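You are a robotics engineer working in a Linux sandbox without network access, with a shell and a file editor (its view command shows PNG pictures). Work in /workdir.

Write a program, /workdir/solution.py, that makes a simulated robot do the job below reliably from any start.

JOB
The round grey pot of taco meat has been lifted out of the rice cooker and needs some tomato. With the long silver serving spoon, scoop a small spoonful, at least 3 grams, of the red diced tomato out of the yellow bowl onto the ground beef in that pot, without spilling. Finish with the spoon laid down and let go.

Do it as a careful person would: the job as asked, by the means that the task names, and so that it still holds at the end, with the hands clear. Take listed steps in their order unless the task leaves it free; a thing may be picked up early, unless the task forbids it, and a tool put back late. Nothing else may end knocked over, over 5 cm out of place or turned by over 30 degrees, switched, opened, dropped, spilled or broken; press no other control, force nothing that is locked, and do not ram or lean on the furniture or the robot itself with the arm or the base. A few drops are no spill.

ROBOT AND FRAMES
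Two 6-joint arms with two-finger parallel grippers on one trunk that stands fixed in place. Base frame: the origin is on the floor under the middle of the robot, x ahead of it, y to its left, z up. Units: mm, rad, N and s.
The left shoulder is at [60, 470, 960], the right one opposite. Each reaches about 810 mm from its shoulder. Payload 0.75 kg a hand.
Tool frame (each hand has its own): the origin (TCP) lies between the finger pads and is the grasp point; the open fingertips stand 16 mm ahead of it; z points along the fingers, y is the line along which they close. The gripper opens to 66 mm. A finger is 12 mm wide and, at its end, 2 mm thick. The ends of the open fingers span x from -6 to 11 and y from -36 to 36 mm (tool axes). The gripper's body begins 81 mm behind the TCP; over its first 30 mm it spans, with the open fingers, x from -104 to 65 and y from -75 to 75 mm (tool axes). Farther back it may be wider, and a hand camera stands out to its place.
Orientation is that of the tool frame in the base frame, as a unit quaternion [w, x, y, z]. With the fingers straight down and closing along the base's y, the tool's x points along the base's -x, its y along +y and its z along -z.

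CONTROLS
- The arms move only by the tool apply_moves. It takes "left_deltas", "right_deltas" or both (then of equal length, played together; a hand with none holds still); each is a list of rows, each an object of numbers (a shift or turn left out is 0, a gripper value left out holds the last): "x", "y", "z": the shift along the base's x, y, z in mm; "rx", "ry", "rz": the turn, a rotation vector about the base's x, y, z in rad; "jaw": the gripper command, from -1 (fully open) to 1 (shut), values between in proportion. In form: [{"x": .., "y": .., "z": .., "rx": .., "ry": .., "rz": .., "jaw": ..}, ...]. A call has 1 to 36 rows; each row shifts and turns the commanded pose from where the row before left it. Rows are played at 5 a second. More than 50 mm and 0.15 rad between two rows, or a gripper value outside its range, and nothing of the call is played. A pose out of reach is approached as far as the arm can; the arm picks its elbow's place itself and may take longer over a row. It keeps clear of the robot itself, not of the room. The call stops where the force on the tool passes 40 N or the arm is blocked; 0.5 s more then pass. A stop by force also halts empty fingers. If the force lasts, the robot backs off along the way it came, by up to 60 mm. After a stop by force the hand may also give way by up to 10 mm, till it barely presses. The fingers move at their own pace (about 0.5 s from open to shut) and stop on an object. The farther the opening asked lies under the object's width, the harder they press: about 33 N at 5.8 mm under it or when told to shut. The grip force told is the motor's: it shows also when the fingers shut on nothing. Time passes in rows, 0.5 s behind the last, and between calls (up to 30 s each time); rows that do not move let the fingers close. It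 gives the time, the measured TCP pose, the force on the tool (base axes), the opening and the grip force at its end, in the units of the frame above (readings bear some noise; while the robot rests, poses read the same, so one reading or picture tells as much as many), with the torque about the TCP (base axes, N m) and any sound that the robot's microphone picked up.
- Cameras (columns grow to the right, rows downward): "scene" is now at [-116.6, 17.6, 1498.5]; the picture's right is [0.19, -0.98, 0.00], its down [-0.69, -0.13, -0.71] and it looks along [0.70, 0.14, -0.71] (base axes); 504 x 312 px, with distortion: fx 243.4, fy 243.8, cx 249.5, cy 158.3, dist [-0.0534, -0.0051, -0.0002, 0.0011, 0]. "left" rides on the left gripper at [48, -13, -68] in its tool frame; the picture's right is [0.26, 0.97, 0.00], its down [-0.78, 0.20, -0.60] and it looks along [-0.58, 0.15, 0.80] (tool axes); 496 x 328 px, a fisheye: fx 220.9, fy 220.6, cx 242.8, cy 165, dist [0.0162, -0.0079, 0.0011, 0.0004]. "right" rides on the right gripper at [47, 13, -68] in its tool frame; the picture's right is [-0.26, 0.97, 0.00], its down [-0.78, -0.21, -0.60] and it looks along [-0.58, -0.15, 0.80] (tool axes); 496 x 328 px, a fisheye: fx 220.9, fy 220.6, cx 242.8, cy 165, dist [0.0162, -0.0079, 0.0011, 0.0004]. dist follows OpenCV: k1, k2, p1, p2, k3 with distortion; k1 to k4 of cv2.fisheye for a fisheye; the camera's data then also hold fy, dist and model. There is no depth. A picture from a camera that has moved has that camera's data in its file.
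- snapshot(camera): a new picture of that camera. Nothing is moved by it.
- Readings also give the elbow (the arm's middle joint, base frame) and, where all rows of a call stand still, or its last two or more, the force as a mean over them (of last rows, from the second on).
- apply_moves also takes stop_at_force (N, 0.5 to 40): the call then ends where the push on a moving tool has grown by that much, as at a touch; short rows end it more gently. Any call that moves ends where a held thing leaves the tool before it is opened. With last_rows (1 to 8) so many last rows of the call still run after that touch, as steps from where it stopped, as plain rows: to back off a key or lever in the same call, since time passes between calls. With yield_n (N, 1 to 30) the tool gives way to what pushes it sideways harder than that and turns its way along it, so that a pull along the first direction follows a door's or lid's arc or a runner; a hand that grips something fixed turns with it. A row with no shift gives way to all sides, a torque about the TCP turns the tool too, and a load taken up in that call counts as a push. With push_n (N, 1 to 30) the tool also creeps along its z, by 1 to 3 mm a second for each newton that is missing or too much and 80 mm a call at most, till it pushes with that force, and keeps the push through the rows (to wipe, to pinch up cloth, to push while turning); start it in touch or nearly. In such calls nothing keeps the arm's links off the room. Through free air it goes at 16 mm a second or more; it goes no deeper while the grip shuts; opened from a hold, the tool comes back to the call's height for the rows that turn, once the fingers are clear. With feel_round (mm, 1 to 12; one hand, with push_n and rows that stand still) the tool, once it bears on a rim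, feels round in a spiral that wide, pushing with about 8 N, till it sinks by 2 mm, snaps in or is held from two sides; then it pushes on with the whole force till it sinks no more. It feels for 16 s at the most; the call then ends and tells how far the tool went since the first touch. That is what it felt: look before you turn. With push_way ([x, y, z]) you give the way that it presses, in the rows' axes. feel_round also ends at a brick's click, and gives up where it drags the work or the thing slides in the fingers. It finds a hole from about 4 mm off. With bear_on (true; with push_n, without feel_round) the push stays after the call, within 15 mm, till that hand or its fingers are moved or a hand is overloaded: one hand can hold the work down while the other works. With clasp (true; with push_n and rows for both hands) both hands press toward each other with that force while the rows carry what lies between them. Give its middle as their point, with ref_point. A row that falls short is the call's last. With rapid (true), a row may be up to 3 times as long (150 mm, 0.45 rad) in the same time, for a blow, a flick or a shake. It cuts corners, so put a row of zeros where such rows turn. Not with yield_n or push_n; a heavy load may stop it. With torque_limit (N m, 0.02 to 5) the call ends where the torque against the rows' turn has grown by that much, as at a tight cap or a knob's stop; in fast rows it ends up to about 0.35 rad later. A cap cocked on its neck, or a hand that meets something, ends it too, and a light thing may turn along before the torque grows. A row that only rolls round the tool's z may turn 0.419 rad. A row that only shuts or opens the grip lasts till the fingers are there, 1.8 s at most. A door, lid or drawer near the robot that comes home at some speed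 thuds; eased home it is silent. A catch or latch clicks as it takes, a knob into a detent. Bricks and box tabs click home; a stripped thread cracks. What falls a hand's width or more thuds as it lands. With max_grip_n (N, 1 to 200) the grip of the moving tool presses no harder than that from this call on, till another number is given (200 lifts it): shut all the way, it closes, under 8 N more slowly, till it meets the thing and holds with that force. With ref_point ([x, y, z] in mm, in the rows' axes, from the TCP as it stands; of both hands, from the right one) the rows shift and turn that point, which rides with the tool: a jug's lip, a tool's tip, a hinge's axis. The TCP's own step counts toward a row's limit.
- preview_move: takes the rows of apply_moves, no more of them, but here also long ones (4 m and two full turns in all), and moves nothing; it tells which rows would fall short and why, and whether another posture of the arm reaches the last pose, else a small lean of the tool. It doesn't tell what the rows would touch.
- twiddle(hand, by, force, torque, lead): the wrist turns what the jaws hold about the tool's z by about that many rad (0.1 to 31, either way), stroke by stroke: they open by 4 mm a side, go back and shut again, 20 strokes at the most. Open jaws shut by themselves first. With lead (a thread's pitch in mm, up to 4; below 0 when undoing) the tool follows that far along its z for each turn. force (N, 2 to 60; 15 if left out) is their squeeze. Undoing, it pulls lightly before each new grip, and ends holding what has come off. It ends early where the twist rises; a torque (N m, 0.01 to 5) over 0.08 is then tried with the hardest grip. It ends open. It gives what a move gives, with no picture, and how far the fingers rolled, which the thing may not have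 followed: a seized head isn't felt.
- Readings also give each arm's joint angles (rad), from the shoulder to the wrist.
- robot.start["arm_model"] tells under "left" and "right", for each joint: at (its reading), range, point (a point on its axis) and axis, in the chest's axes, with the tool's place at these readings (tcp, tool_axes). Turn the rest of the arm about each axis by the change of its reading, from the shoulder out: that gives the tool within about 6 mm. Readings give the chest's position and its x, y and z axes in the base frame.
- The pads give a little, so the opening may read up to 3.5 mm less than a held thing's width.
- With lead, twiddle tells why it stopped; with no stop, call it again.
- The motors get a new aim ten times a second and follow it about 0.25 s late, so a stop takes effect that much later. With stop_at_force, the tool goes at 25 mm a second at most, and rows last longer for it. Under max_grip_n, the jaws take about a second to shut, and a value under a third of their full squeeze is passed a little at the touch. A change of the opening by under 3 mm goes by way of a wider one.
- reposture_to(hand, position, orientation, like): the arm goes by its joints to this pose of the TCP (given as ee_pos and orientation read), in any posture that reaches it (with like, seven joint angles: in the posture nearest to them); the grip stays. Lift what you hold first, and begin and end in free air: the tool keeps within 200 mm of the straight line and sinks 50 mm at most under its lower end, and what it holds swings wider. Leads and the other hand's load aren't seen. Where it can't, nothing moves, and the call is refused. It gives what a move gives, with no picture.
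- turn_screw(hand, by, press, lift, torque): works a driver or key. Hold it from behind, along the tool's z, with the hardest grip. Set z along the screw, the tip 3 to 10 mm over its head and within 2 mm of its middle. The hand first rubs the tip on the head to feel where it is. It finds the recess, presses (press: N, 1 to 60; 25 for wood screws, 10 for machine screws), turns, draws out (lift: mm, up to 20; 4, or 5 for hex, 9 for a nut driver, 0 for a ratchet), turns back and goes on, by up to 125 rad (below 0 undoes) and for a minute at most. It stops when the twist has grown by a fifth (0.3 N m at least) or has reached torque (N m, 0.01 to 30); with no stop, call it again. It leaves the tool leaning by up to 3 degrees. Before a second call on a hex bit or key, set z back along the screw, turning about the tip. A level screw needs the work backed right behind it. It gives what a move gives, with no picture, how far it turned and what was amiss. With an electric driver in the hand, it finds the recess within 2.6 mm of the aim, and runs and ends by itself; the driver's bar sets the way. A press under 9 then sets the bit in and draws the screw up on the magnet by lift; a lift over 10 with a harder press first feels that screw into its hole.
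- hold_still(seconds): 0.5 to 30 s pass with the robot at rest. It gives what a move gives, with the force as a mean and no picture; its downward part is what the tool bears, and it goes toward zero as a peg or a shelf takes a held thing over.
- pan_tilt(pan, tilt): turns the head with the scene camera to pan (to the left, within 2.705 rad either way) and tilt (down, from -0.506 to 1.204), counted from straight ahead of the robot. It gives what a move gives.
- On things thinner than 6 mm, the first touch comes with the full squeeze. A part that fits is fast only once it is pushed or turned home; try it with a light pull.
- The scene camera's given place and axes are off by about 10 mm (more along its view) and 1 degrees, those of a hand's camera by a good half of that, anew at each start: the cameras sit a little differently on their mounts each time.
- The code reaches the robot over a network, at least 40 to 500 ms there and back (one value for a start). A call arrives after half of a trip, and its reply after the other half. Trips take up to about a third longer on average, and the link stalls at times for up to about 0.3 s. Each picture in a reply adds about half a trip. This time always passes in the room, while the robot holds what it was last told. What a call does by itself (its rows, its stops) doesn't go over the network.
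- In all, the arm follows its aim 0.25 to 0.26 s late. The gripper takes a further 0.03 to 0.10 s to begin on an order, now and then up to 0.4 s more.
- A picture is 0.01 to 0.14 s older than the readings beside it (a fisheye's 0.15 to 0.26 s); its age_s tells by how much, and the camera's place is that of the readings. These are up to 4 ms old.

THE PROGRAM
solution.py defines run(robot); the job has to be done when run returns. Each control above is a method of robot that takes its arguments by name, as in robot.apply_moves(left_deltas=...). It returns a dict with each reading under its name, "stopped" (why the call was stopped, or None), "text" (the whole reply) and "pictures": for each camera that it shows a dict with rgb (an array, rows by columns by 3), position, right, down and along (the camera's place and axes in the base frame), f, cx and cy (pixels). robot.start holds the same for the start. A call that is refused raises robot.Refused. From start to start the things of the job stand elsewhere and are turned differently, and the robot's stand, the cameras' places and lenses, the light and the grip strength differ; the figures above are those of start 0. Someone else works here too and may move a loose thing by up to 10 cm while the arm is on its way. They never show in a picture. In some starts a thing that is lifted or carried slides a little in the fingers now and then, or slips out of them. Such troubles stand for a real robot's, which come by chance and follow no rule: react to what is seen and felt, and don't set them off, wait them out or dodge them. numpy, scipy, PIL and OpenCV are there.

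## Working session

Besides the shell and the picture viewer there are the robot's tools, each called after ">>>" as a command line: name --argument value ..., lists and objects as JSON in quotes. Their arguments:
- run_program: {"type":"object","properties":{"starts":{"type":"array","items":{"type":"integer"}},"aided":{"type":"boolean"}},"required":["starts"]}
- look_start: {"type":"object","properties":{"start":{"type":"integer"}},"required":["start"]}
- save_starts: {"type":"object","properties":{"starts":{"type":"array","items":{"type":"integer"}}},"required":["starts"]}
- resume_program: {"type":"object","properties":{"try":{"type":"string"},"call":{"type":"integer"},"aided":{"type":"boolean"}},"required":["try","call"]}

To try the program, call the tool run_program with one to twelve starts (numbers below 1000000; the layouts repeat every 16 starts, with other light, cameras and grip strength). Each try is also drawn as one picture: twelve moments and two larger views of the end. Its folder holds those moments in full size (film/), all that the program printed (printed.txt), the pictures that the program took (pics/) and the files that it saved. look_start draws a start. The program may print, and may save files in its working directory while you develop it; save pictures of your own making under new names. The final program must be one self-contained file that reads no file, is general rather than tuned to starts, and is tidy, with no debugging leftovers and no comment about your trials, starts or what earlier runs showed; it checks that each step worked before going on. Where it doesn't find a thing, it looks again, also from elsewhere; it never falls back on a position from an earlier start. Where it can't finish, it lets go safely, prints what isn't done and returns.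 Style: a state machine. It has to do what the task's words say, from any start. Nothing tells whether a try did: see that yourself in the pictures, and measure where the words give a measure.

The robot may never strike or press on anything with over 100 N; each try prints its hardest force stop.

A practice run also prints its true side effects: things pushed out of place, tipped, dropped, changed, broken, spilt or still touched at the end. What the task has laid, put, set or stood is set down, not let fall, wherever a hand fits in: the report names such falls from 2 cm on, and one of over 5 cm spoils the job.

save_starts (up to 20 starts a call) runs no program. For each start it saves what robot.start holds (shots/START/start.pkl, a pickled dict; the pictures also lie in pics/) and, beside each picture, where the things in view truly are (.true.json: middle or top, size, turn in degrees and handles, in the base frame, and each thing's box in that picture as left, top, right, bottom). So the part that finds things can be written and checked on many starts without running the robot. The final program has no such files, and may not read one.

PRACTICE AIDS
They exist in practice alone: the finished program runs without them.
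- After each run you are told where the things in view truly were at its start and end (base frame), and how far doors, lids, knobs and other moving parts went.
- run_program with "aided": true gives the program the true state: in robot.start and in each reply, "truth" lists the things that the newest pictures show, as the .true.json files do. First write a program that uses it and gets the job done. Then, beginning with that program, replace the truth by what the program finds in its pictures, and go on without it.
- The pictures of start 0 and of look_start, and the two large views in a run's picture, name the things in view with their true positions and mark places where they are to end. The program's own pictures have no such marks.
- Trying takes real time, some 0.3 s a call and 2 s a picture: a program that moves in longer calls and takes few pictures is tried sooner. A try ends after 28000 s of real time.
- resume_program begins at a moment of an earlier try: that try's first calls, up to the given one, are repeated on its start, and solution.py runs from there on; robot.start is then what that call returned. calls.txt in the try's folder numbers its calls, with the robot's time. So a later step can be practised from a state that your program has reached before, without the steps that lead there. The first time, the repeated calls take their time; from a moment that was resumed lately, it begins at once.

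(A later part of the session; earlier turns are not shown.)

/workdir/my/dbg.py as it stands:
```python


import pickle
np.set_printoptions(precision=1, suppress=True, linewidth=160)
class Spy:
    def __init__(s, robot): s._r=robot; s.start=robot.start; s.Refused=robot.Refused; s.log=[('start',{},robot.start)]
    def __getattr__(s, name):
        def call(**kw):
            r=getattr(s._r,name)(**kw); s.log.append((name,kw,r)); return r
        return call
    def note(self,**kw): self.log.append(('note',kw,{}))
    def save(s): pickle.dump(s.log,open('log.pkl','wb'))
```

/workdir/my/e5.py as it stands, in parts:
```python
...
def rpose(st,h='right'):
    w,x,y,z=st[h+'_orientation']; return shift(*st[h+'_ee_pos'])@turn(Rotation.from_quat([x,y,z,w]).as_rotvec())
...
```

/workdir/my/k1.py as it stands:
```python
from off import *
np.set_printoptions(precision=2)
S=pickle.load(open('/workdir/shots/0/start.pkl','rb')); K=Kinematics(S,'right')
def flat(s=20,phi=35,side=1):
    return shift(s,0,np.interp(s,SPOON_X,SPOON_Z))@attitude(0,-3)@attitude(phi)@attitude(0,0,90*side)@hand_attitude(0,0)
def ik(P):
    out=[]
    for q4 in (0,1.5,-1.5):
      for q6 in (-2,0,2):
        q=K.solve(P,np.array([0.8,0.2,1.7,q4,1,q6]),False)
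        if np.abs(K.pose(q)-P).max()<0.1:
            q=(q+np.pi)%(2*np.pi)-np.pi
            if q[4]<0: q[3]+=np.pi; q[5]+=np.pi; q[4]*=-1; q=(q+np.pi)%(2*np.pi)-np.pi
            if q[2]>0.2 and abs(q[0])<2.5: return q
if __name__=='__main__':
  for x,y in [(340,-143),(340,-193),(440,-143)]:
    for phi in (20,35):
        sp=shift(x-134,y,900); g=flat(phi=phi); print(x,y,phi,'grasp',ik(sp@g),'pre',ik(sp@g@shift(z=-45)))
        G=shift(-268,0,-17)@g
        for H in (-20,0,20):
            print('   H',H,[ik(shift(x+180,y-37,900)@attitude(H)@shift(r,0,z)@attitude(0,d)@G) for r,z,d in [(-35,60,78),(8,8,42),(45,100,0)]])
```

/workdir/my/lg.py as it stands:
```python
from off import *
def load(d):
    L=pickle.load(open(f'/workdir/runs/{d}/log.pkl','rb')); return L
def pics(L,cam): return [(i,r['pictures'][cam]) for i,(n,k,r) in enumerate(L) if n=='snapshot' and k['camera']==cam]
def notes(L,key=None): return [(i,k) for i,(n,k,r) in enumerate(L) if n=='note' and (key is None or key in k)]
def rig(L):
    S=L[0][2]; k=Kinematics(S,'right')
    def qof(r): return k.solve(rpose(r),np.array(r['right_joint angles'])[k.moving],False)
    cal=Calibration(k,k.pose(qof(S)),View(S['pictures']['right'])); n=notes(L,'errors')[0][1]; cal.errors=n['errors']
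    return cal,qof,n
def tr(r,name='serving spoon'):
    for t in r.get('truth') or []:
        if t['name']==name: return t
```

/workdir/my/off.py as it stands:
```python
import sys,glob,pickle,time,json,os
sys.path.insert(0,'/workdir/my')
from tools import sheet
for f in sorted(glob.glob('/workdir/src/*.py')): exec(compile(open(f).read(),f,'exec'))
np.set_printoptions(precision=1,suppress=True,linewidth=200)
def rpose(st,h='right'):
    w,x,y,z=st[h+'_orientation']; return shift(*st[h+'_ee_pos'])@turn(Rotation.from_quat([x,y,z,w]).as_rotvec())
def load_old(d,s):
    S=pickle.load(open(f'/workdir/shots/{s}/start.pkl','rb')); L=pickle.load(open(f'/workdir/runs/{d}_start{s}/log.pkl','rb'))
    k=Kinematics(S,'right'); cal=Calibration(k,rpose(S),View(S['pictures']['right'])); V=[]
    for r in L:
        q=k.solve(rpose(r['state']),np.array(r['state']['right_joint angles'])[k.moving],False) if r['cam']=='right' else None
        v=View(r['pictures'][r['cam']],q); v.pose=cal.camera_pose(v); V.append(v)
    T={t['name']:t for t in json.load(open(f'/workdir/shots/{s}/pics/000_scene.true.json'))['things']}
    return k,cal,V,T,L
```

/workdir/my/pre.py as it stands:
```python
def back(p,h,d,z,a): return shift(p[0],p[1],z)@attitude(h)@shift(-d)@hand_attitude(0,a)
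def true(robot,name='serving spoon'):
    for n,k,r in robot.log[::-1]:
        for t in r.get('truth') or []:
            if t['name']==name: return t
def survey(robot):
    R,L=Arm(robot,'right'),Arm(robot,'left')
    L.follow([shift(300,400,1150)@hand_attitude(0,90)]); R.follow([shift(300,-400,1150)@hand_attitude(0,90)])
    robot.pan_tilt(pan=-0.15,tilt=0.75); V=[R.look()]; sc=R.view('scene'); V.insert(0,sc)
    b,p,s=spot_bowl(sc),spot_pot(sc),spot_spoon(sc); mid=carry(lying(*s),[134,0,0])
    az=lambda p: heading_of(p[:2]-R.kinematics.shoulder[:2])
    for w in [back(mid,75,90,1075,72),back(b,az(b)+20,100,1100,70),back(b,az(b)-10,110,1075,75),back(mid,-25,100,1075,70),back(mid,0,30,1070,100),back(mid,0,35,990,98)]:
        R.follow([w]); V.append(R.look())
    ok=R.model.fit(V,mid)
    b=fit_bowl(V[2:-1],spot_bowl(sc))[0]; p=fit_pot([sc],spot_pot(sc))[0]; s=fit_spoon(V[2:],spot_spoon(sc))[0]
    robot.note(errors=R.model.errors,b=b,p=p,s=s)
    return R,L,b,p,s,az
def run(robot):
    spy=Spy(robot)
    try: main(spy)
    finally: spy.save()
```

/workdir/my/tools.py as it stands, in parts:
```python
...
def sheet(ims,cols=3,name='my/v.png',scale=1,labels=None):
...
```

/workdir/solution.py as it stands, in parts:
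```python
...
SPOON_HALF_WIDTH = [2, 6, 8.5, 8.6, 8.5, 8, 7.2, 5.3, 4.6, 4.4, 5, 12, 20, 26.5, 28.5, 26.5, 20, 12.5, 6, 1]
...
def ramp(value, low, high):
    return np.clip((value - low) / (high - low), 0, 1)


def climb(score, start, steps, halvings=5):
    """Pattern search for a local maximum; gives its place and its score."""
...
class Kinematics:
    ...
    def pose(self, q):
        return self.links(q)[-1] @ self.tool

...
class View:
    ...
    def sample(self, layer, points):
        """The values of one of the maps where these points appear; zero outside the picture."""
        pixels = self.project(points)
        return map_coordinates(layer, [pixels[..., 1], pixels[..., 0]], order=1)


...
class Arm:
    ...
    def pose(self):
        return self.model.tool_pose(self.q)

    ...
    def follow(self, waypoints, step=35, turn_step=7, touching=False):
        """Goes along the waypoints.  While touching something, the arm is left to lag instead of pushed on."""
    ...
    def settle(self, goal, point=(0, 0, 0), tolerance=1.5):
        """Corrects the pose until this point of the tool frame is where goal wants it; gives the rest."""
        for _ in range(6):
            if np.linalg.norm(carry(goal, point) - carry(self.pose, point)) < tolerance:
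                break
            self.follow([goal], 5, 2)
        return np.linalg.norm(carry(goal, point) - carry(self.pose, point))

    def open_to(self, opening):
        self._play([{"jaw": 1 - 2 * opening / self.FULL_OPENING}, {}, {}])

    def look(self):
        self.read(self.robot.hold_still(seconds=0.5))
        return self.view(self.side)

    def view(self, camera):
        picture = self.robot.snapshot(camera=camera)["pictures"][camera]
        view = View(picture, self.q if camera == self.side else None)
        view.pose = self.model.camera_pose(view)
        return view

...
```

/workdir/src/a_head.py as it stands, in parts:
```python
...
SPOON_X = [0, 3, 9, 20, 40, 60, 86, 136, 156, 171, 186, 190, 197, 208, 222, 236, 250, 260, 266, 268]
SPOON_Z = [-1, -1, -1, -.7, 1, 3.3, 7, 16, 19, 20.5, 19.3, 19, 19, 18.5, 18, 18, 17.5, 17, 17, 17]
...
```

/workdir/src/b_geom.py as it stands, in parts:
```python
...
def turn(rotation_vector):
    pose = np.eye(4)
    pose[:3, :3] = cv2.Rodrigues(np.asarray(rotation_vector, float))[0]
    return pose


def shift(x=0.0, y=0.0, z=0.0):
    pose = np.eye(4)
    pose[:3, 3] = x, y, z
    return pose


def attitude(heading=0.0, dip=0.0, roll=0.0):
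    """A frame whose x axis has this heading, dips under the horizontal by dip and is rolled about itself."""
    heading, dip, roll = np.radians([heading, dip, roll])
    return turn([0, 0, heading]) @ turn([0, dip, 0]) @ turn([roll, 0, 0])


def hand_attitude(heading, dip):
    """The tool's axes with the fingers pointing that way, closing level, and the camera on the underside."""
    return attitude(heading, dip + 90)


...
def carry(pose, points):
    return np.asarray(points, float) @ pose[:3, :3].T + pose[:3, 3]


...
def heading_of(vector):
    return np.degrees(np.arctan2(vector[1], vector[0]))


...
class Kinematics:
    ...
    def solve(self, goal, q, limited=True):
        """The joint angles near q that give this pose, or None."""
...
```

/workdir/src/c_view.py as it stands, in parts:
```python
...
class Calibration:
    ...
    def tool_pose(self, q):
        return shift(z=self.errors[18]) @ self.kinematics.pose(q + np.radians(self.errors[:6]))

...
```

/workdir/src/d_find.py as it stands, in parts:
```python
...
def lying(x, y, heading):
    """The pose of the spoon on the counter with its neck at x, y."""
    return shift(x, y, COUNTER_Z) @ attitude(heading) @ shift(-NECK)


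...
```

View /workdir/my/v.png

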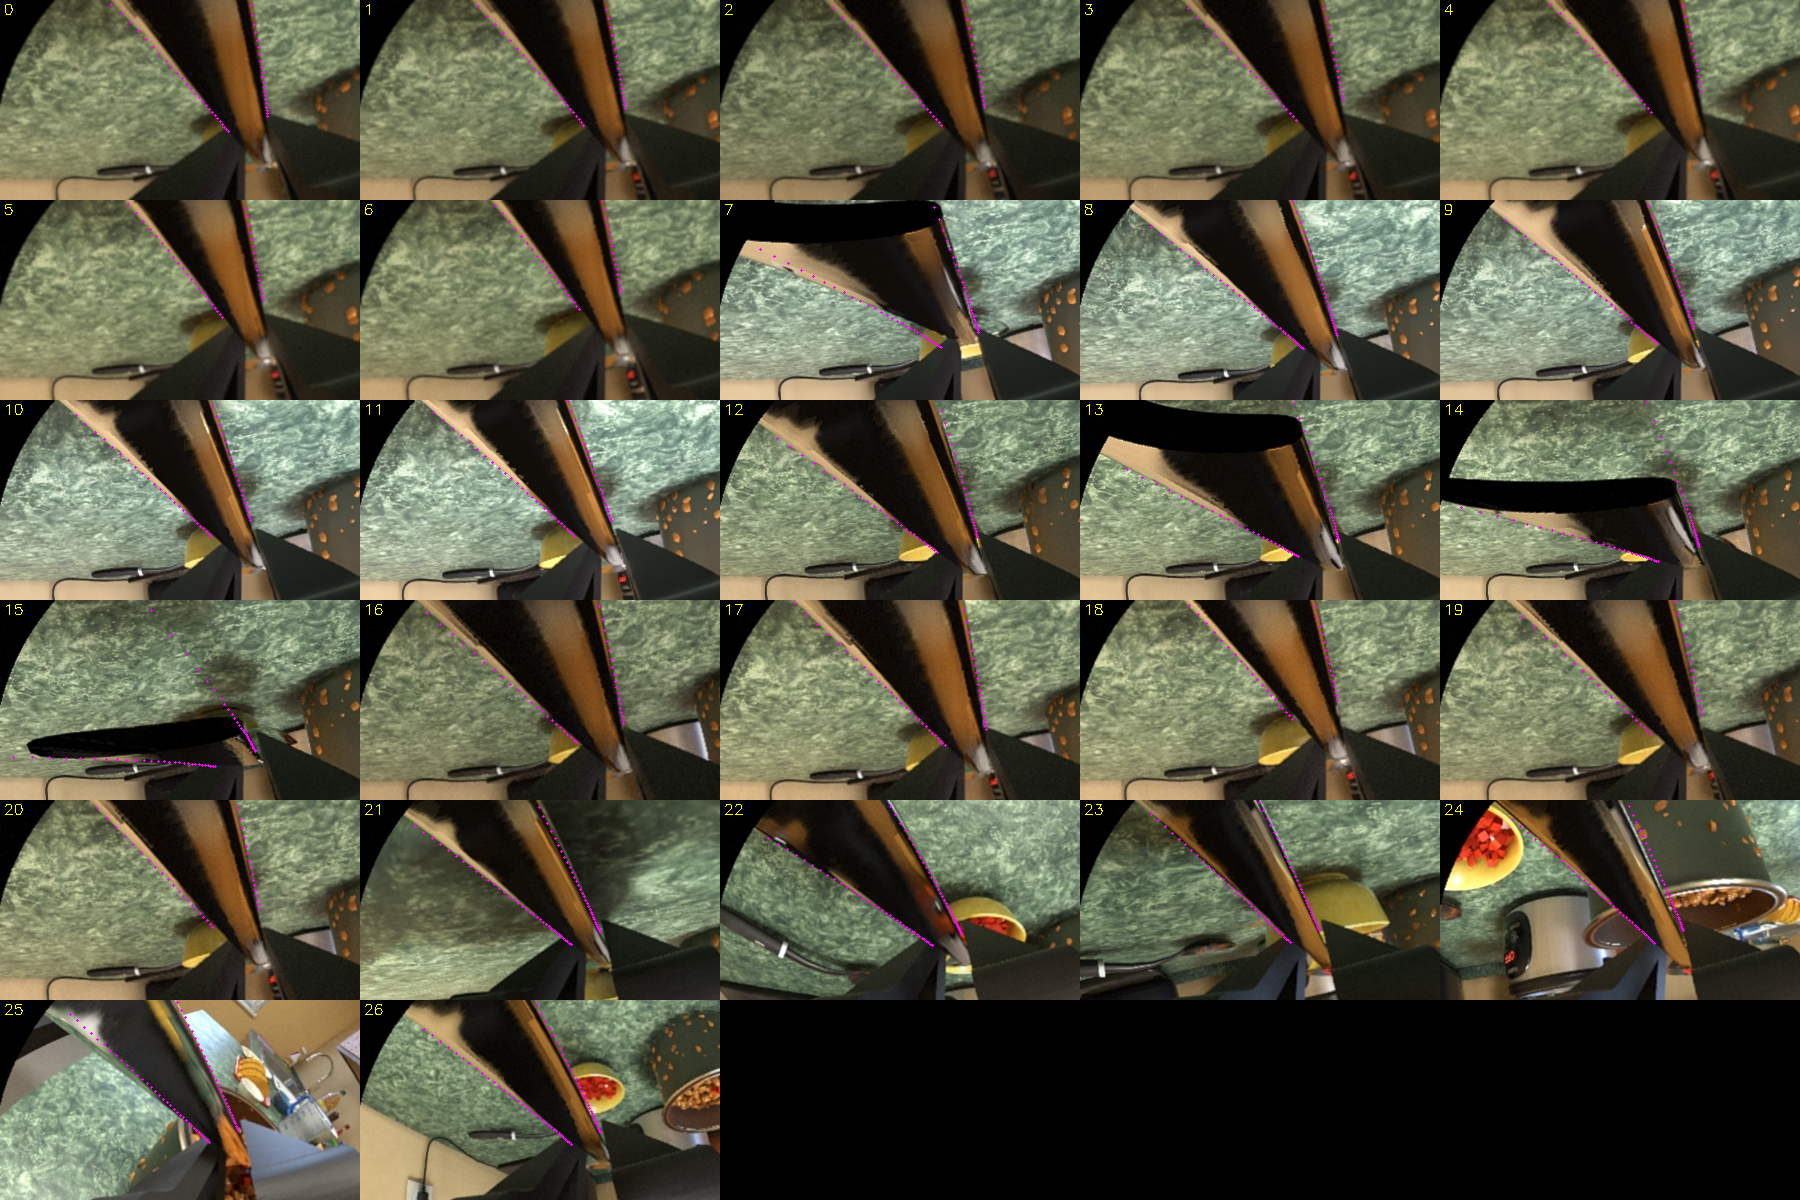

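```bash
cd /workdir/my && cat > k2.py <<'E'
from k1 import *
# outer surface of head + handle, spoon frame
P=[]
for rho in np.linspace(0,1,12):
    for t in np.linspace(0,2*np.pi,72,endpoint=False):
        a=46 if np.cos(t)>0 else 35; s=222+a*rho*np.cos(t); P.append([s,28.5*rho*np.sin(t),np.interp(s,SPOON_X,SPOON_Z)-18*(1-rho**2.3)])
for s in range(120,187,2):
    for y in (-5,5): P.append([s,y,np.interp(s,SPOON_X,SPOON_Z)-1.5])
P=np.array(P)
BR=[0,18,30,41,46,49,54,57.5,57.6,200]; BZ=[7,7,8,14,22,35,50,50.5,0,0]
def lead(psi): t=np.arctan(28.5/46*np.tan(np.radians(psi))); return np.array([222+46*np.cos(t),28.5*np.sin(t),17])
def low(r,y,th,psi):
    Q=carry(shift(r,y,0)@attitude(0,th)@attitude(-psi)@shift(*-lead(psi)),P)
    need=np.interp(np.hypot(Q[:,0],Q[:,1]),BR,BZ)-Q[:,2]; i=need.argmax(); return need[i],P[i]
if __name__=='__main__':
  for psi in (20,30,40):
    print('psi',psi,lead(psi))
    for y in (0,10):
      print('  y',y,'   r:',*[f'{r:4d}' for r in range(-45,50,10)])
      for th in (95,85,75,65,55,45,35,25,15): print('      th',th,*[f'{low(r,y,th,psi)[0]:4.0f}' for r in range(-45,50,10)])
  grip=shift(132,0,20)@hand_attitude(0,45)
  for b in [(520,-180),(620,-180),(700,-180)]:
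    az=heading_of(np.subtract(b,K.shoulder[:2]))
    for off,psi in [(90,20),(90,30),(90,40),(70,30),(110,30),(110,40)]:
        o=[]
        for r,z,th in [(-35,60,80),(0,7,55),(45,25,20),(40,80,-5)]:
            T=shift(*b,900)@attitude(az+off)@shift(r,0,z)@attitude(0,th)@attitude(-psi)@shift(*-lead(psi))@grip
            q=ik(T); o.append(f"{np.linalg.norm(carry(T,[0,0,-200])-K.shoulder):.0f} {None if q is None else q[3:]}")
        print(b,off,psi,*o,sep=' | ')
E
python k2.py
```

```text
psi 20 [266.87   6.27  17.  ]
  y 0    r:  -45  -35  -25  -15   -5    5   15   25   35   45
      th 95   34   11    8    7    7    7    7    8   13   33
      th 85   39   21    8    7    7    7    7    8   11   27
      th 75   43   32   14    7    7    7    7    8   11   20
      th 65   46   38   27    9    7    7    7    8   11   20
      th 55   47   43   36   26    7    7    7    8   11   20
      th 45   49   47   42   36   26    7    7    8   11   20
      th 35   51   50   47   43   37   26    8    8   11   20
      th 25   53   53   52   50   46   40   26   15   11   20
      th 15   54   56   58   57   55   50   41   30   27   24
  y 10    r:  -45  -35  -25  -15   -5    5   15   25   35   45
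      th 95   40   21    8    7    7    7    7   17   30   41
      th 85   42   29   14    7    7    7    7    9   25   40
      th 75   44   36   23   10    7    7    7    8   18   37
      th 65   46   40   31   20    8    7    7    8   12   33
      th 55   47   43   38   30   20    8    7    8   12   31
      th 45   49   47   43   38   31   21    9    8   12   29
      th 35   51   50   48   45   40   33   22   11   12   27
      th 25   53   54   53   51   48   43   35   25   15   27
      th 15   55   57   58   57   56   52   47   38   29   27
psi 30 [265.31   9.6   17.  ]
  y 0    r:  -45  -35  -25  -15   -5    5   15   25   35   45
      th 95   36   11    8    7    7    7    7    8   22   36
      th 85   39   24    8    7    7    7    7    8   12   32
      th 75   43   33   18    7    7    7    7    8   11   25
      th 65   46   38   29   14    7    7    7    8   11   20
      th 55   48   43   37   28   12    7    7    8   11   20
      th 45   49   47   42   37   28   10    7    8   11   20
      th 35   51   50   48   44   38   28   11    8   11   20
      th 25   53   54   53   51   47   40   29   18   15   20
      th 15   54   58   58   57   55   50   42   31   29   27
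  y 10    r:  -45  -35  -25  -15   -5    5   15   25   35   45
      th 95   41   29   19   10    7   10   17   25   34   43
      th 85   43   33   22   15    8    7   12   20   31   42
      th 75   45   37   27   20   13    8    9   16   27   40
      th 65   46   41   33   25   19   12   10   13   23   38
      th 55   48   44   39   32   25   19   14   13   20   35
      th 45   50   47   44   39   34   26   21   17   20   33
      th 35   51   51   49   46   41   36   28   24   22   31
      th 25   53   54   53   52   49   45   38   32   29   31
      th 15   55   57   58   58   56   53   48   41   37   36
psi 40 [262.81  13.15  17.  ]
  y 0    r:  -45  -35  -25  -15   -5    5   15   25   35   45
      th 95   37   19    8    7    7    7    7   16   28   39
      th 85   40   27   11    7    7    7    7    8   23   36
      th 75   43   34   22    7    7    7    7    8   15   32
      th 65   46   39   31   19    7    7    7    8   11   27
      th 55   48   43   38   30   17    7    7    8   11   22
      th 45   50   47   43   38   30   16    7    8   11   20
      th 35   51   51   48   45   39   30   18   11   11   20
      th 25   53   54   53   51   47   41   31   22   20   20
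      th 15   54   58   58   57   55   50   43   34   32   30
  y 10    r:  -45  -35  -25  -15   -5    5   15   25   35   45
      th 95   42   33   26   21   19   21   24   29   37   44
      th 85   44   35   29   24   19   19   22   28   35   44
      th 75   45   39   31   26   22   19   21   26   32   42
      th 65   47   42   35   29   25   21   21   25   31   42
      th 55   48   45   40   35   29   26   23   25   30   41
      th 45   50   48   45   41   36   30   27   27   31   40
      th 35   51   51   49   46   43   38   33   31   32   39
      th 25   53   54   54   52   50   46   41   36   36   40
      th 15   55   57   59   58   57   54   49   45   41   43
(520, -180) | 90 | 20 | 540 [-0.66  1.47 -1.26] | 518 [-0.19  1.25 -1.38] | 516 [ 0.47  1.3  -1.7 ] | 531 [ 0.85  1.53 -1.81]
(520, -180) | 90 | 30 | 496 [-0.73  1.27 -1.02] | 474 [-0.25  1.03 -1.19] | 473 [ 0.5   1.08 -1.62] | 488 [ 0.89  1.34 -1.77]
(520, -180) | 90 | 40 | 453 [-0.86  1.1  -0.75] | 432 [-0.36  0.82 -0.94] | 431 [ 0.52  0.87 -1.52] | 447 [ 0.94  1.17 -1.71]
(520, -180) | 70 | 30 | 528 [-0.76  1.6  -0.75] | 475 [-0.39  1.17 -0.71] | 427 [ 0.39  0.83 -1.19] | 409 [ 1.01  0.96 -1.66]
(520, -180) | 110 | 30 | 480 [-0.59  0.96 -1.41] | 491 [-0.04  0.99 -1.71] | 531 [ 0.51  1.38 -1.9 ] | 571 [ 0.82  1.75 -1.8 ]
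(520, -180) | 110 | 40 | 436 [-0.69  0.74 -1.18] | 447 [-0.02  0.75 -1.61] | 488 [ 0.57  1.16 -1.87] | 530 [ 0.84  1.55 -1.79]
(620, -180) | 90 | 20 | 615 None | 595 [-0.19  1.55 -1.42] | 594 [ 0.45  1.55 -1.52] | 607 None
(620, -180) | 90 | 30 | 571 [-0.7   1.4  -1.17] | 552 [-0.23  1.2  -1.23] | 551 [ 0.45  1.23 -1.48] | 564 [ 0.87  1.43 -1.55]
(620, -180) | 90 | 40 | 528 [-0.81  1.17 -0.88] | 510 [-0.33  0.95 -0.99] | 509 [ 0.46  0.97 -1.38] | 523 [ 0.89  1.21 -1.52]
(620, -180) | 70 | 30 | 603 [-0.79  1.83 -1.02] | 552 [-0.37  1.33 -0.79] | 505 [ 0.33  0.94 -1.08] | 485 [ 0.94  0.98 -1.48]
(620, -180) | 110 | 30 | 554 [-0.53  1.09 -1.51] | 569 [-0.05  1.2  -1.69] | 609 None | 648 None
(620, -180) | 110 | 40 | 511 [-0.61  0.82 -1.28] | 525 [-0.04  0.89 -1.57] | 565 [ 0.53  1.32 -1.7 ] | 606 None
(700, -180) | 90 | 20 | 679 None | 662 None | 660 None | 672 None
(700, -180) | 90 | 30 | 635 None | 618 None | 617 None | 629 None
(700, -180) | 90 | 40 | 592 [-0.74  1.33 -1.08] | 576 [-0.29  1.15 -1.07] | 576 [ 0.39  1.16 -1.25] | 588 [ 0.83  1.34 -1.29]
(700, -180) | 70 | 30 | 667 None | 619 None | 572 [ 0.29  1.14 -0.98] | 551 [ 0.85  1.06 -1.29]
(700, -180) | 110 | 30 | 619 None | 635 None | 675 None | 714 None
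(700, -180) | 110 | 40 | 576 [-0.53  0.99 -1.42] | 591 [-0.04  1.15 -1.57] | 631 None | 671 None
```

```bash
cd /workdir && cat >> src/d_find.py <<'E'


def fit_handle(view, tool_pose, grip):
    """The hand's pose on the held spoon, from the handle's edges in the hand camera, and how clearly they show.

    grip is the pose that the hand had on the spoon when the fingers shut.
    """
    along = np.arange(36, 114, 2.0)
    half_width, height = np.interp(along, SPOON_X, SPOON_HALF_WIDTH), PchipInterpolator(SPOON_X, SPOON_Z)(along)
    inside, outside = (np.vstack([np.c_[along, side * (half_width + gap), height - side] for side in (1, -1)])
                       for gap in np.outer([-1, 1], np.interp(along, [60, 112], [0.4, 1.0])))
    handle = np.maximum(view.not_counter, ramp(view.light, 3.7, 3.4))
    everywhere = np.ones_like(handle)
    pivot = shift(grip[0, 3] + 4, 0, 16)

    def slid(pitch, yaw, aside, down):
        return pivot @ attitude(yaw, -pitch) @ np.linalg.inv(pivot) @ shift(0, aside, down) @ grip

    def score(change):
        inner, outer = (carry(tool_pose @ np.linalg.inv(slid(*change)), edge) for edge in (inside, outside))
        seen = view.sample(everywhere, inner) * view.sample(everywhere, outer)
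        contrast = np.sum(seen * (view.sample(handle, inner) - view.sample(handle, outer))) / max(seen.sum(), 20)
        return contrast - 0.002 * (change[1] ** 2 + change[2] ** 2) - 0.02 * abs(change[3])

    guesses = [(pitch, 0, aside, down) for pitch in np.arange(-24, 22, 1.5) for aside in (-1.2, 0, 1.2)
               for down in (0, 6)]
    change, clarity = climb(score, max(guesses, key=score), [1, 0.5, 0.5, 1], 3)
    return slid(*change), clarity
E
cat >> my/pre.py <<'E'
GRIP=shift(132,0,20.5)@hand_attitude(0,45)
def gam(g): return np.degrees(np.arctan2(-g[2,2],g[0,2]))
def take(robot,R,s):
    def tp():
        t=true(robot); return shift(*t['centre'][:2],900)@attitude(t['yaw'])@shift(-134)
    if not hasattr(R,'D'): R.D=lying(*s)@np.linalg.inv(tp())
    for _ in range(4):
        R.view('scene'); sp=R.D@tp(); g=sp@GRIP
        R.open_to(30); R.follow([shift(z=45)@g]); R.follow([shift(z=14)@g],10,3); R.settle(shift(z=14)@g,tolerance=2.5); R.follow([shift(z=6)@g],4); R.follow([g],3); e=R.settle(g,tolerance=1.2)
        g=R.pose; grip=np.linalg.inv(sp)@g; grip=shift(grip[0,3],0,grip[2,3])@hand_attitude(0,gam(grip)); R.open_to(0)
        try: R.follow([shift(-5,8,10)@g,shift(-8,10,80)@g],8); R.look()
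        except Trouble as e: print('lost')
        if R.opening>4: return grip
def lead(psi): t=np.arctan(28.5/46*np.tan(np.radians(psi))); return np.array([222+46*np.cos(t),28.5*np.sin(t),17])
E
cat > my/e10.py <<'E'
END=[(45,22,20),(48,35,10),(50,50,0),(45,70,-10)]
A=[(-32,26,85),(-24,8,82),(-8,6,68),(8,6,55),(22,6,45),(32,8,36),(40,13,28)]+END
B=[(-32,26,85),(-24,8,82),(-8,6,66),(4,6,53),(14,6,42),(25,7,33),(36,12,27)]+END
C=[(-32,26,85),(-24,8,82),(-8,6,72),(8,6,62),(22,6,54),(32,8,46),(40,13,36)]+END
VAR=[('A',A,30,0),('B',B,30,0),('C',C,30,0),('Aw',A,30,3),('A',A,30,0),('B',B,30,0)]
def main(robot):
    R,L,b,p,s,az=survey(robot); grip0=take(robot,R,s); H=az(b)+90; grip=grip0
    def at(r,z,th,psi=30,y=-2): return shift(*b,900)@attitude(H)@shift(r,y,z)@attitude(0,th)@attitude(-psi)@shift(*-lead(psi))@grip
    R.follow([shift(z=30)@R.pose,at(0,110,10)])
    away=shift(380,200,1200)@hand_attitude(-30,70); L.follow([away])
    for name,path,psi,wig in VAR:
        R.follow([at(0,90,15,psi)],20,5); grip,c=fit_handle(R.look(),R.pose,grip0); g1=gam(grip)
        R.follow([at(-5,62,45,psi),at(-25,45,85,psi)],15,4); R.follow([at(*path[0],psi)],4); R.settle(at(*path[0],psi),carry(np.linalg.inv(grip),lead(psi)),2); R.look(); got=[]
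        for i,w in enumerate(path[1:]):
            W=[at(*w,psi)] if not wig or i>5 else [at(*(np.array(path[i])*(1-t)+np.array(w)*t),psi,-2+wig*y) for t,y in ((.25,1),(.5,-1),(.75,1),(1,-1))]
            R.follow(W,4,2,touching=True)
            t=carry(np.linalg.inv(shift(*b,900)@attitude(H))@R.pose@np.linalg.inv(grip),lead(psi)); got.append('%.0f,%.0f,%.0f'%tuple(t))
            if name=='A' and i<7: R.look()
        grip,c2=fit_handle(R.look(),R.pose,grip0); R.view('scene')
        L.follow([back(b,-25,130,1065,62)]); L.look(); L.follow([away])
        print(name,round(g1,1),round(gam(grip),1),round(c,2),round(c2,2),*got[:8],true(robot,'tomato bowl')['centre'])
        R.follow([at(25,60,10,psi),at(5,45,45,psi),at(-10,35,85,psi)],8,3); R.follow([at(-5,70,45,psi)],20,5)
E
cat src/*.py my/dbg.py my/pre.py my/e10.py > solution.py
```

```text
(no output)
```

>>> run_program --starts '[1,10]' --aided true

```text
start 1: the program crashed; ended at 98 s after 76 calls; force stops 0; side effects: spilled 10 ml or g; serving spoon is still touched; something was spilt; picture: runs/017_start1/film.png
truly, at the start (base frame, mm): serving spoon middle [340.0, -143.0, 910.0], turned 0.0 degrees; tomato bowl middle [520.0, -180.0, 926.0], turned -90.0 degrees; inner pot middle [501.0, 8.0, 962.0], turned -89.0 degrees; small bowl middle [570.0, 445.0, 920.0], turned -90.0 degrees; taco shell middle [602.0, 573.0, 932.0], turned 4.0 degrees; taco shell middle [602.0, 645.0, 932.0], turned 1.0 degrees; taco platter middle [602.0, 645.0, 907.0], turned -89.0 degrees; taco shell middle [602.0, 717.0, 932.0], turned -2.0 degrees; utensil drawer middle [446.0, 406.0, 742.0], slid to 0.0 (shut 0.0, open 340.0); measuring jug middle [772.0, 491.0, 973.0], turned 110.0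 degrees; cook button middle [710.0, -121.0, 963.0], slid to -0.0 (shut 0.0, open 2.0); linen drawer middle [446.0, -16.0, 742.0], slid to 0.0 (shut 0.0, open 340.0); potato wedge bag middle [708.0, 221.0, 920.0]; lid release button middle [685.0, 30.0, 1028.0], slid to -0.0 (shut 0.0, open 4.0); cheese bowl middle [760.0, 640.0, 926.0], turned -90.0 degrees
truly, at the end (base frame, mm): serving spoon middle [509.0, -276.0, 943.0], turned 88.0 degrees; tomato bowl middle [518.0, -179.0, 926.0], turned -91.0 degrees; inner pot middle [501.0, 8.0, 962.0], turned -89.0 degrees; cooking spoon middle [655.0, -365.0, 915.0], turned 68.0 degrees; packet drawer middle [446.0, -439.0, 742.0], slid to 0.0 (shut 0.0, open 340.0); linen drawer middle [446.0, -16.0, 742.0], slid to 0.0 (shut 0.0, open 340.0); lid release button middle [685.0, 30.0, 1028.0], slid to -0.0 (shut 0.0, open 4.0); rice cooker middle [780.0, -36.0, 982.0], turned -125.0 degrees; black air fryer plug middle [540.0, -638.0, 1062.0], turned 180.0 degrees; small bowl middle [570.0, 445.0, 920.0], turned -90.0 degrees; potato wedge bag middle [708.0, 221.0, 920.0]
truly, parts that move: utensil drawer slides from 0 (shut) to 340 (open) mm: 0 at the start, 0 to 0 on the way, 0 at the end; cook button slides from 0 (shut) to 2 (open) mm: -0 at the start, -0 to -0 on the way, -0 at the end; linen drawer slides from 0 (shut) to 340 (open) mm: 0 at the start, 0 to 0 on the way, 0 at the end; lid release button slides from 0 (shut) to 4 (open) mm: -0 at the start, -0 to -0 on the way, -0 at the end; packet drawer slides from 0 (shut) to 340 (open) mm: 0 at the start, 0 to 0 on the way, 0 at the end; warm button slides from 0 (shut) to 2 (open) mm: -0 at the start, -0 to -0 on the way, -0 at the end; black air fryer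 heat dial turns from 0 (shut) to 240 (open) degrees: 0 at the start, 0 to 0 on the way, 0 at the end; rice cooker lid turns from 0 (shut) to 91 (open) degrees: 91 at the start, 91 to 91 on the way, 91 at the end
Traceback (most recent call last):
  File "solution.py", line 561, in run
    try: main(spy)
         ~~~~^^^^^
  File "solution.py", line 596, in main
    L.follow([back(b,-25,130,1065,62)]); L.look(); L.follow([away])
    ~~~~~~~~^^^^^^^^^^^^^^^^^^^^^^^^^^^
  File "solution.py", line 491, in follow
    raise Trouble(f"a move is out of the {self.side} arm's reach")
<run_path>.Trouble: a move is out of the left arm's reach

start 10: the program crashed; ended at 89 s after 70 calls; force stops 0; side effects: spilled 11 ml or g; serving spoon is still touched; something was spilt; picture: runs/017_start10/film.png
truly, at the start (base frame, mm): serving spoon middle [390.0, -143.0, 910.0], turned 0.0 degrees; tomato bowl middle [570.0, -180.0, 926.0], turned -90.0 degrees; inner pot middle [564.0, 47.0, 962.0], turned 180.0 degrees
truly, at the end (base frame, mm): serving spoon middle [552.0, -278.0, 940.0], turned 86.0 degrees; tomato bowl middle [570.0, -180.0, 926.0], turned -90.0 degrees; inner pot middle [564.0, 47.0, 962.0], turned 180.0 degrees; cooking spoon middle [705.0, -365.0, 915.0], turned 68.0 degrees; cook button middle [760.0, -121.0, 963.0], slid to -0.0 (shut 0.0, open 2.0); packet drawer middle [496.0, -439.0, 742.0], slid to 0.0 (shut 0.0, open 340.0); warm button middle [793.0, -137.0, 963.0], slid to -0.0 (shut 0.0, open 2.0); linen drawer middle [496.0, -16.0, 742.0], slid to 0.0 (shut 0.0, open 340.0); lid release button middle [735.0, 30.0, 1028.0], slid to -0.0 (shut 0.0, open 4.0); rice cooker middle [830.0, -36.0, 982.0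], turned -124.0 degrees; black air fryer plug middle [590.0, -638.0, 1062.0], turned -180.0 degrees; small bowl middle [620.0, 445.0, 920.0], turned -90.0 degrees
truly, parts that move: packet drawer slides from 0 (shut) to 340 (open) mm: 0 at the start, 0 to 0 on the way, 0 at the end; linen drawer slides from 0 (shut) to 340 (open) mm: 0 at the start, 0 to 0 on the way, 0 at the end; lid release button slides from 0 (shut) to 4 (open) mm: -0 at the start, -0 to -0 on the way, -0 at the end; rice cooker lid turns from 0 (shut) to 91 (open) degrees: 91 at the start, 91 to 91 on the way, 91 at the end; cook button slides from 0 (shut) to 2 (open) mm: -0 at the start, -0 to -0 on the way, -0 at the end; warm button slides from 0 (shut) to 2 (open) mm: -0 at the start, -0 to -0 on the way, -0 at the end; black air fryer heat dial turns from 0 (shut) to 240 (open) degrees: 0 at the start, 0 to 0 on the way, 0 at the end; black air fryer timer dial turns from 0 (shut) to 240 (open) degrees: 0 at the start, 0 to 0 on the way, 0 at the end
Traceback (most recent call last):
  File "solution.py", line 561, in run
    try: main(spy)
         ~~~~^^^^^
  File "solution.py", line 596, in main
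    L.follow([back(b,-25,130,1065,62)]); L.look(); L.follow([away])
    ~~~~~~~~^^^^^^^^^^^^^^^^^^^^^^^^^^^
  File "solution.py", line 491, in follow
    raise Trouble(f"a move is out of the {self.side} arm's reach")
<run_path>.Trouble: a move is out of the left arm's reach
```

```bash
cd /workdir/my && python -c "
from lg import *
I=[]
for d in ['017_start1']:
    L=load(d); I+=[p['rgb'] for i,p in pics(L,'right')[8:]]
for d in ['017_start1','017_start10']:
    I.append(cv2.resize(pics(load(d),'scene')[-1][1]['rgb'][100:182,220:344],None,fx=4,fy=4,interpolation=cv2.INTER_CUBIC))
sheet(I,4)
"
```

```text
(no output)
```

View /workdir/my/v.png

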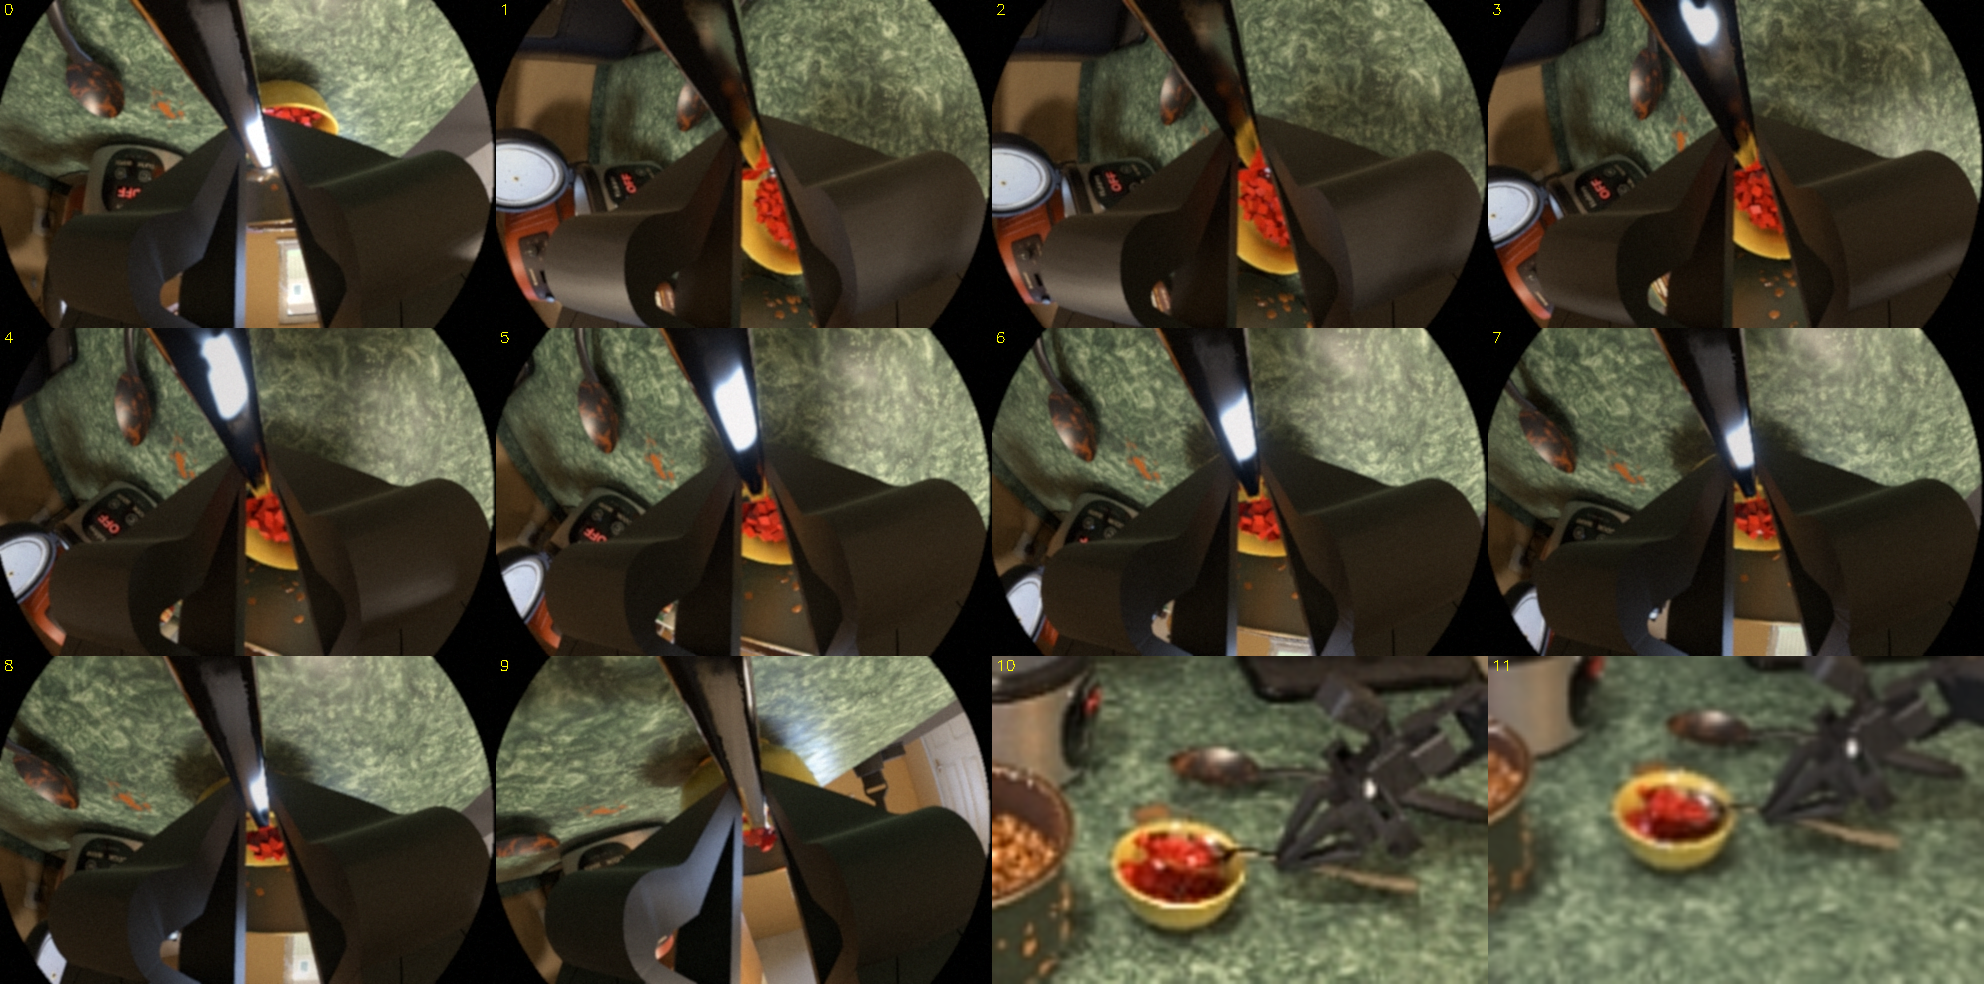

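```bash
cd /workdir
cd my && python -c "
from lg import *
np.set_printoptions(precision=0)
for d in ['015_start10','015_start8']:
    L=load(d); cal,qof,n=rig(L); K=cal.kinematics; print(d); C=rpose(L[0][2]); cnt=0
    for i,(nm,k,r) in enumerate(L):
        if nm=='apply_moves' and 'right_deltas' in k:
            for w in k['right_deltas']:
                g=lambda a:w.get(a,0); C=shift(*(C[:3,3]+[g('x'),g('y'),g('z')]))@turn([g('rx'),g('ry'),g('rz')])@shift(*-C[:3,3])@C
            if r['stopped']: C=rpose(r)
            q=qof(r); P=cal.tool_pose(q)
            if P[2,3]<940 and r['right_opening']>20 and 45<i<82: print(i,len(k['right_deltas']),'%.1f %.1f %.1f'%tuple(P[:3,3]),1000*(K.solve(C,q,False)-q))
"
```

```text
015_start10
47 3 392.5 -130.1 921.0 [ -0.  18. -18.   9.   5.  -6.]
51 4 384.4 -130.0 934.7 [  0.  24. -18.   9.   4.  -7.]
52 2 385.2 -128.7 927.3 [ -1.  22. -18.  17.   4. -10.]
53 3 384.5 -129.1 920.9 [ -3.  20. -16.  14.  -0.  -8.]
64 3 385.9 -131.2 918.8 [ -1.  20. -23.  17.  10. -15.]
68 4 395.9 -130.3 937.0 [ -3.  25. -20.  13.   9. -11.]
69 3 393.3 -128.8 925.6 [  0.  21. -20.   5.   8.   1.]
70 2 394.8 -127.4 924.1 [ -3.  23. -21.  17.  10. -12.]
71 1 393.1 -129.0 919.9 [ -7.  20. -20.  19.   8. -19.]
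72 1 395.8 -129.7 921.1 [ -6.  17. -20.  14.   5. -17.]
73 1 394.6 -130.9 919.0 [ -4.  13. -20.  11.   4.  -7.]
74 1 396.4 -129.9 921.2 [ -3.   9. -20.  10.   2.  -8.]
75 1 395.2 -130.2 919.9 [ -1.   5. -20.  17.   0. -17.]
76 1 394.8 -128.4 926.6 [ -2. -20. -24.  19.   5. -18.]
015_start8
46 3 327.4 -127.4 927.1 [ -7.  19. -11.  12.   1.  -4.]
47 3 327.6 -128.0 921.3 [-4. 19. -8.  3. -2. -2.]
48 1 328.0 -126.8 920.7 [-1. 18. -8.  6.  1. -2.]
49 1 326.8 -127.0 920.0 [ -0.  18. -13.  11.   6.  -5.]
50 1 325.7 -128.1 920.6 [ -3.  17. -23.   6.   4.  -4.]
51 1 327.2 -125.5 921.8 [ -7.  13.  -6.   6. -12. -10.]
52 1 325.9 -126.3 918.3 [ -9.  10. -11.  22.  -4. -16.]
53 1 325.5 -126.9 918.3 [-10.   6. -25.  11.   7.  -6.]
60 3 304.6 -125.1 936.3 [ 2. 14.  5. -3. -3.  3.]
61 3 304.8 -123.8 927.9 [ 4. 12.  6. -4. -7.  5.]
62 3 303.3 -121.7 922.0 [ 3. 14.  5. -2.  0.  2.]
63 1 303.4 -123.8 921.6 [ 2. 15.  1. -0. 11. -1.]
64 1 303.7 -123.8 922.3 [  1.  15. -14.  -0.   5.   1.]
75 3 335.0 -128.7 922.8 [-2. 14.  6. -9. -6.  9.]
79 4 335.0 -129.0 936.7 [ 2. 14.  7. -7. -4.  2.]
80 2 334.4 -126.8 928.7 [ 1. 15.  5. -5. -4. -1.]
81 2 334.5 -125.5 922.9 [-1. 14.  4. -1.  1.  2.]
```

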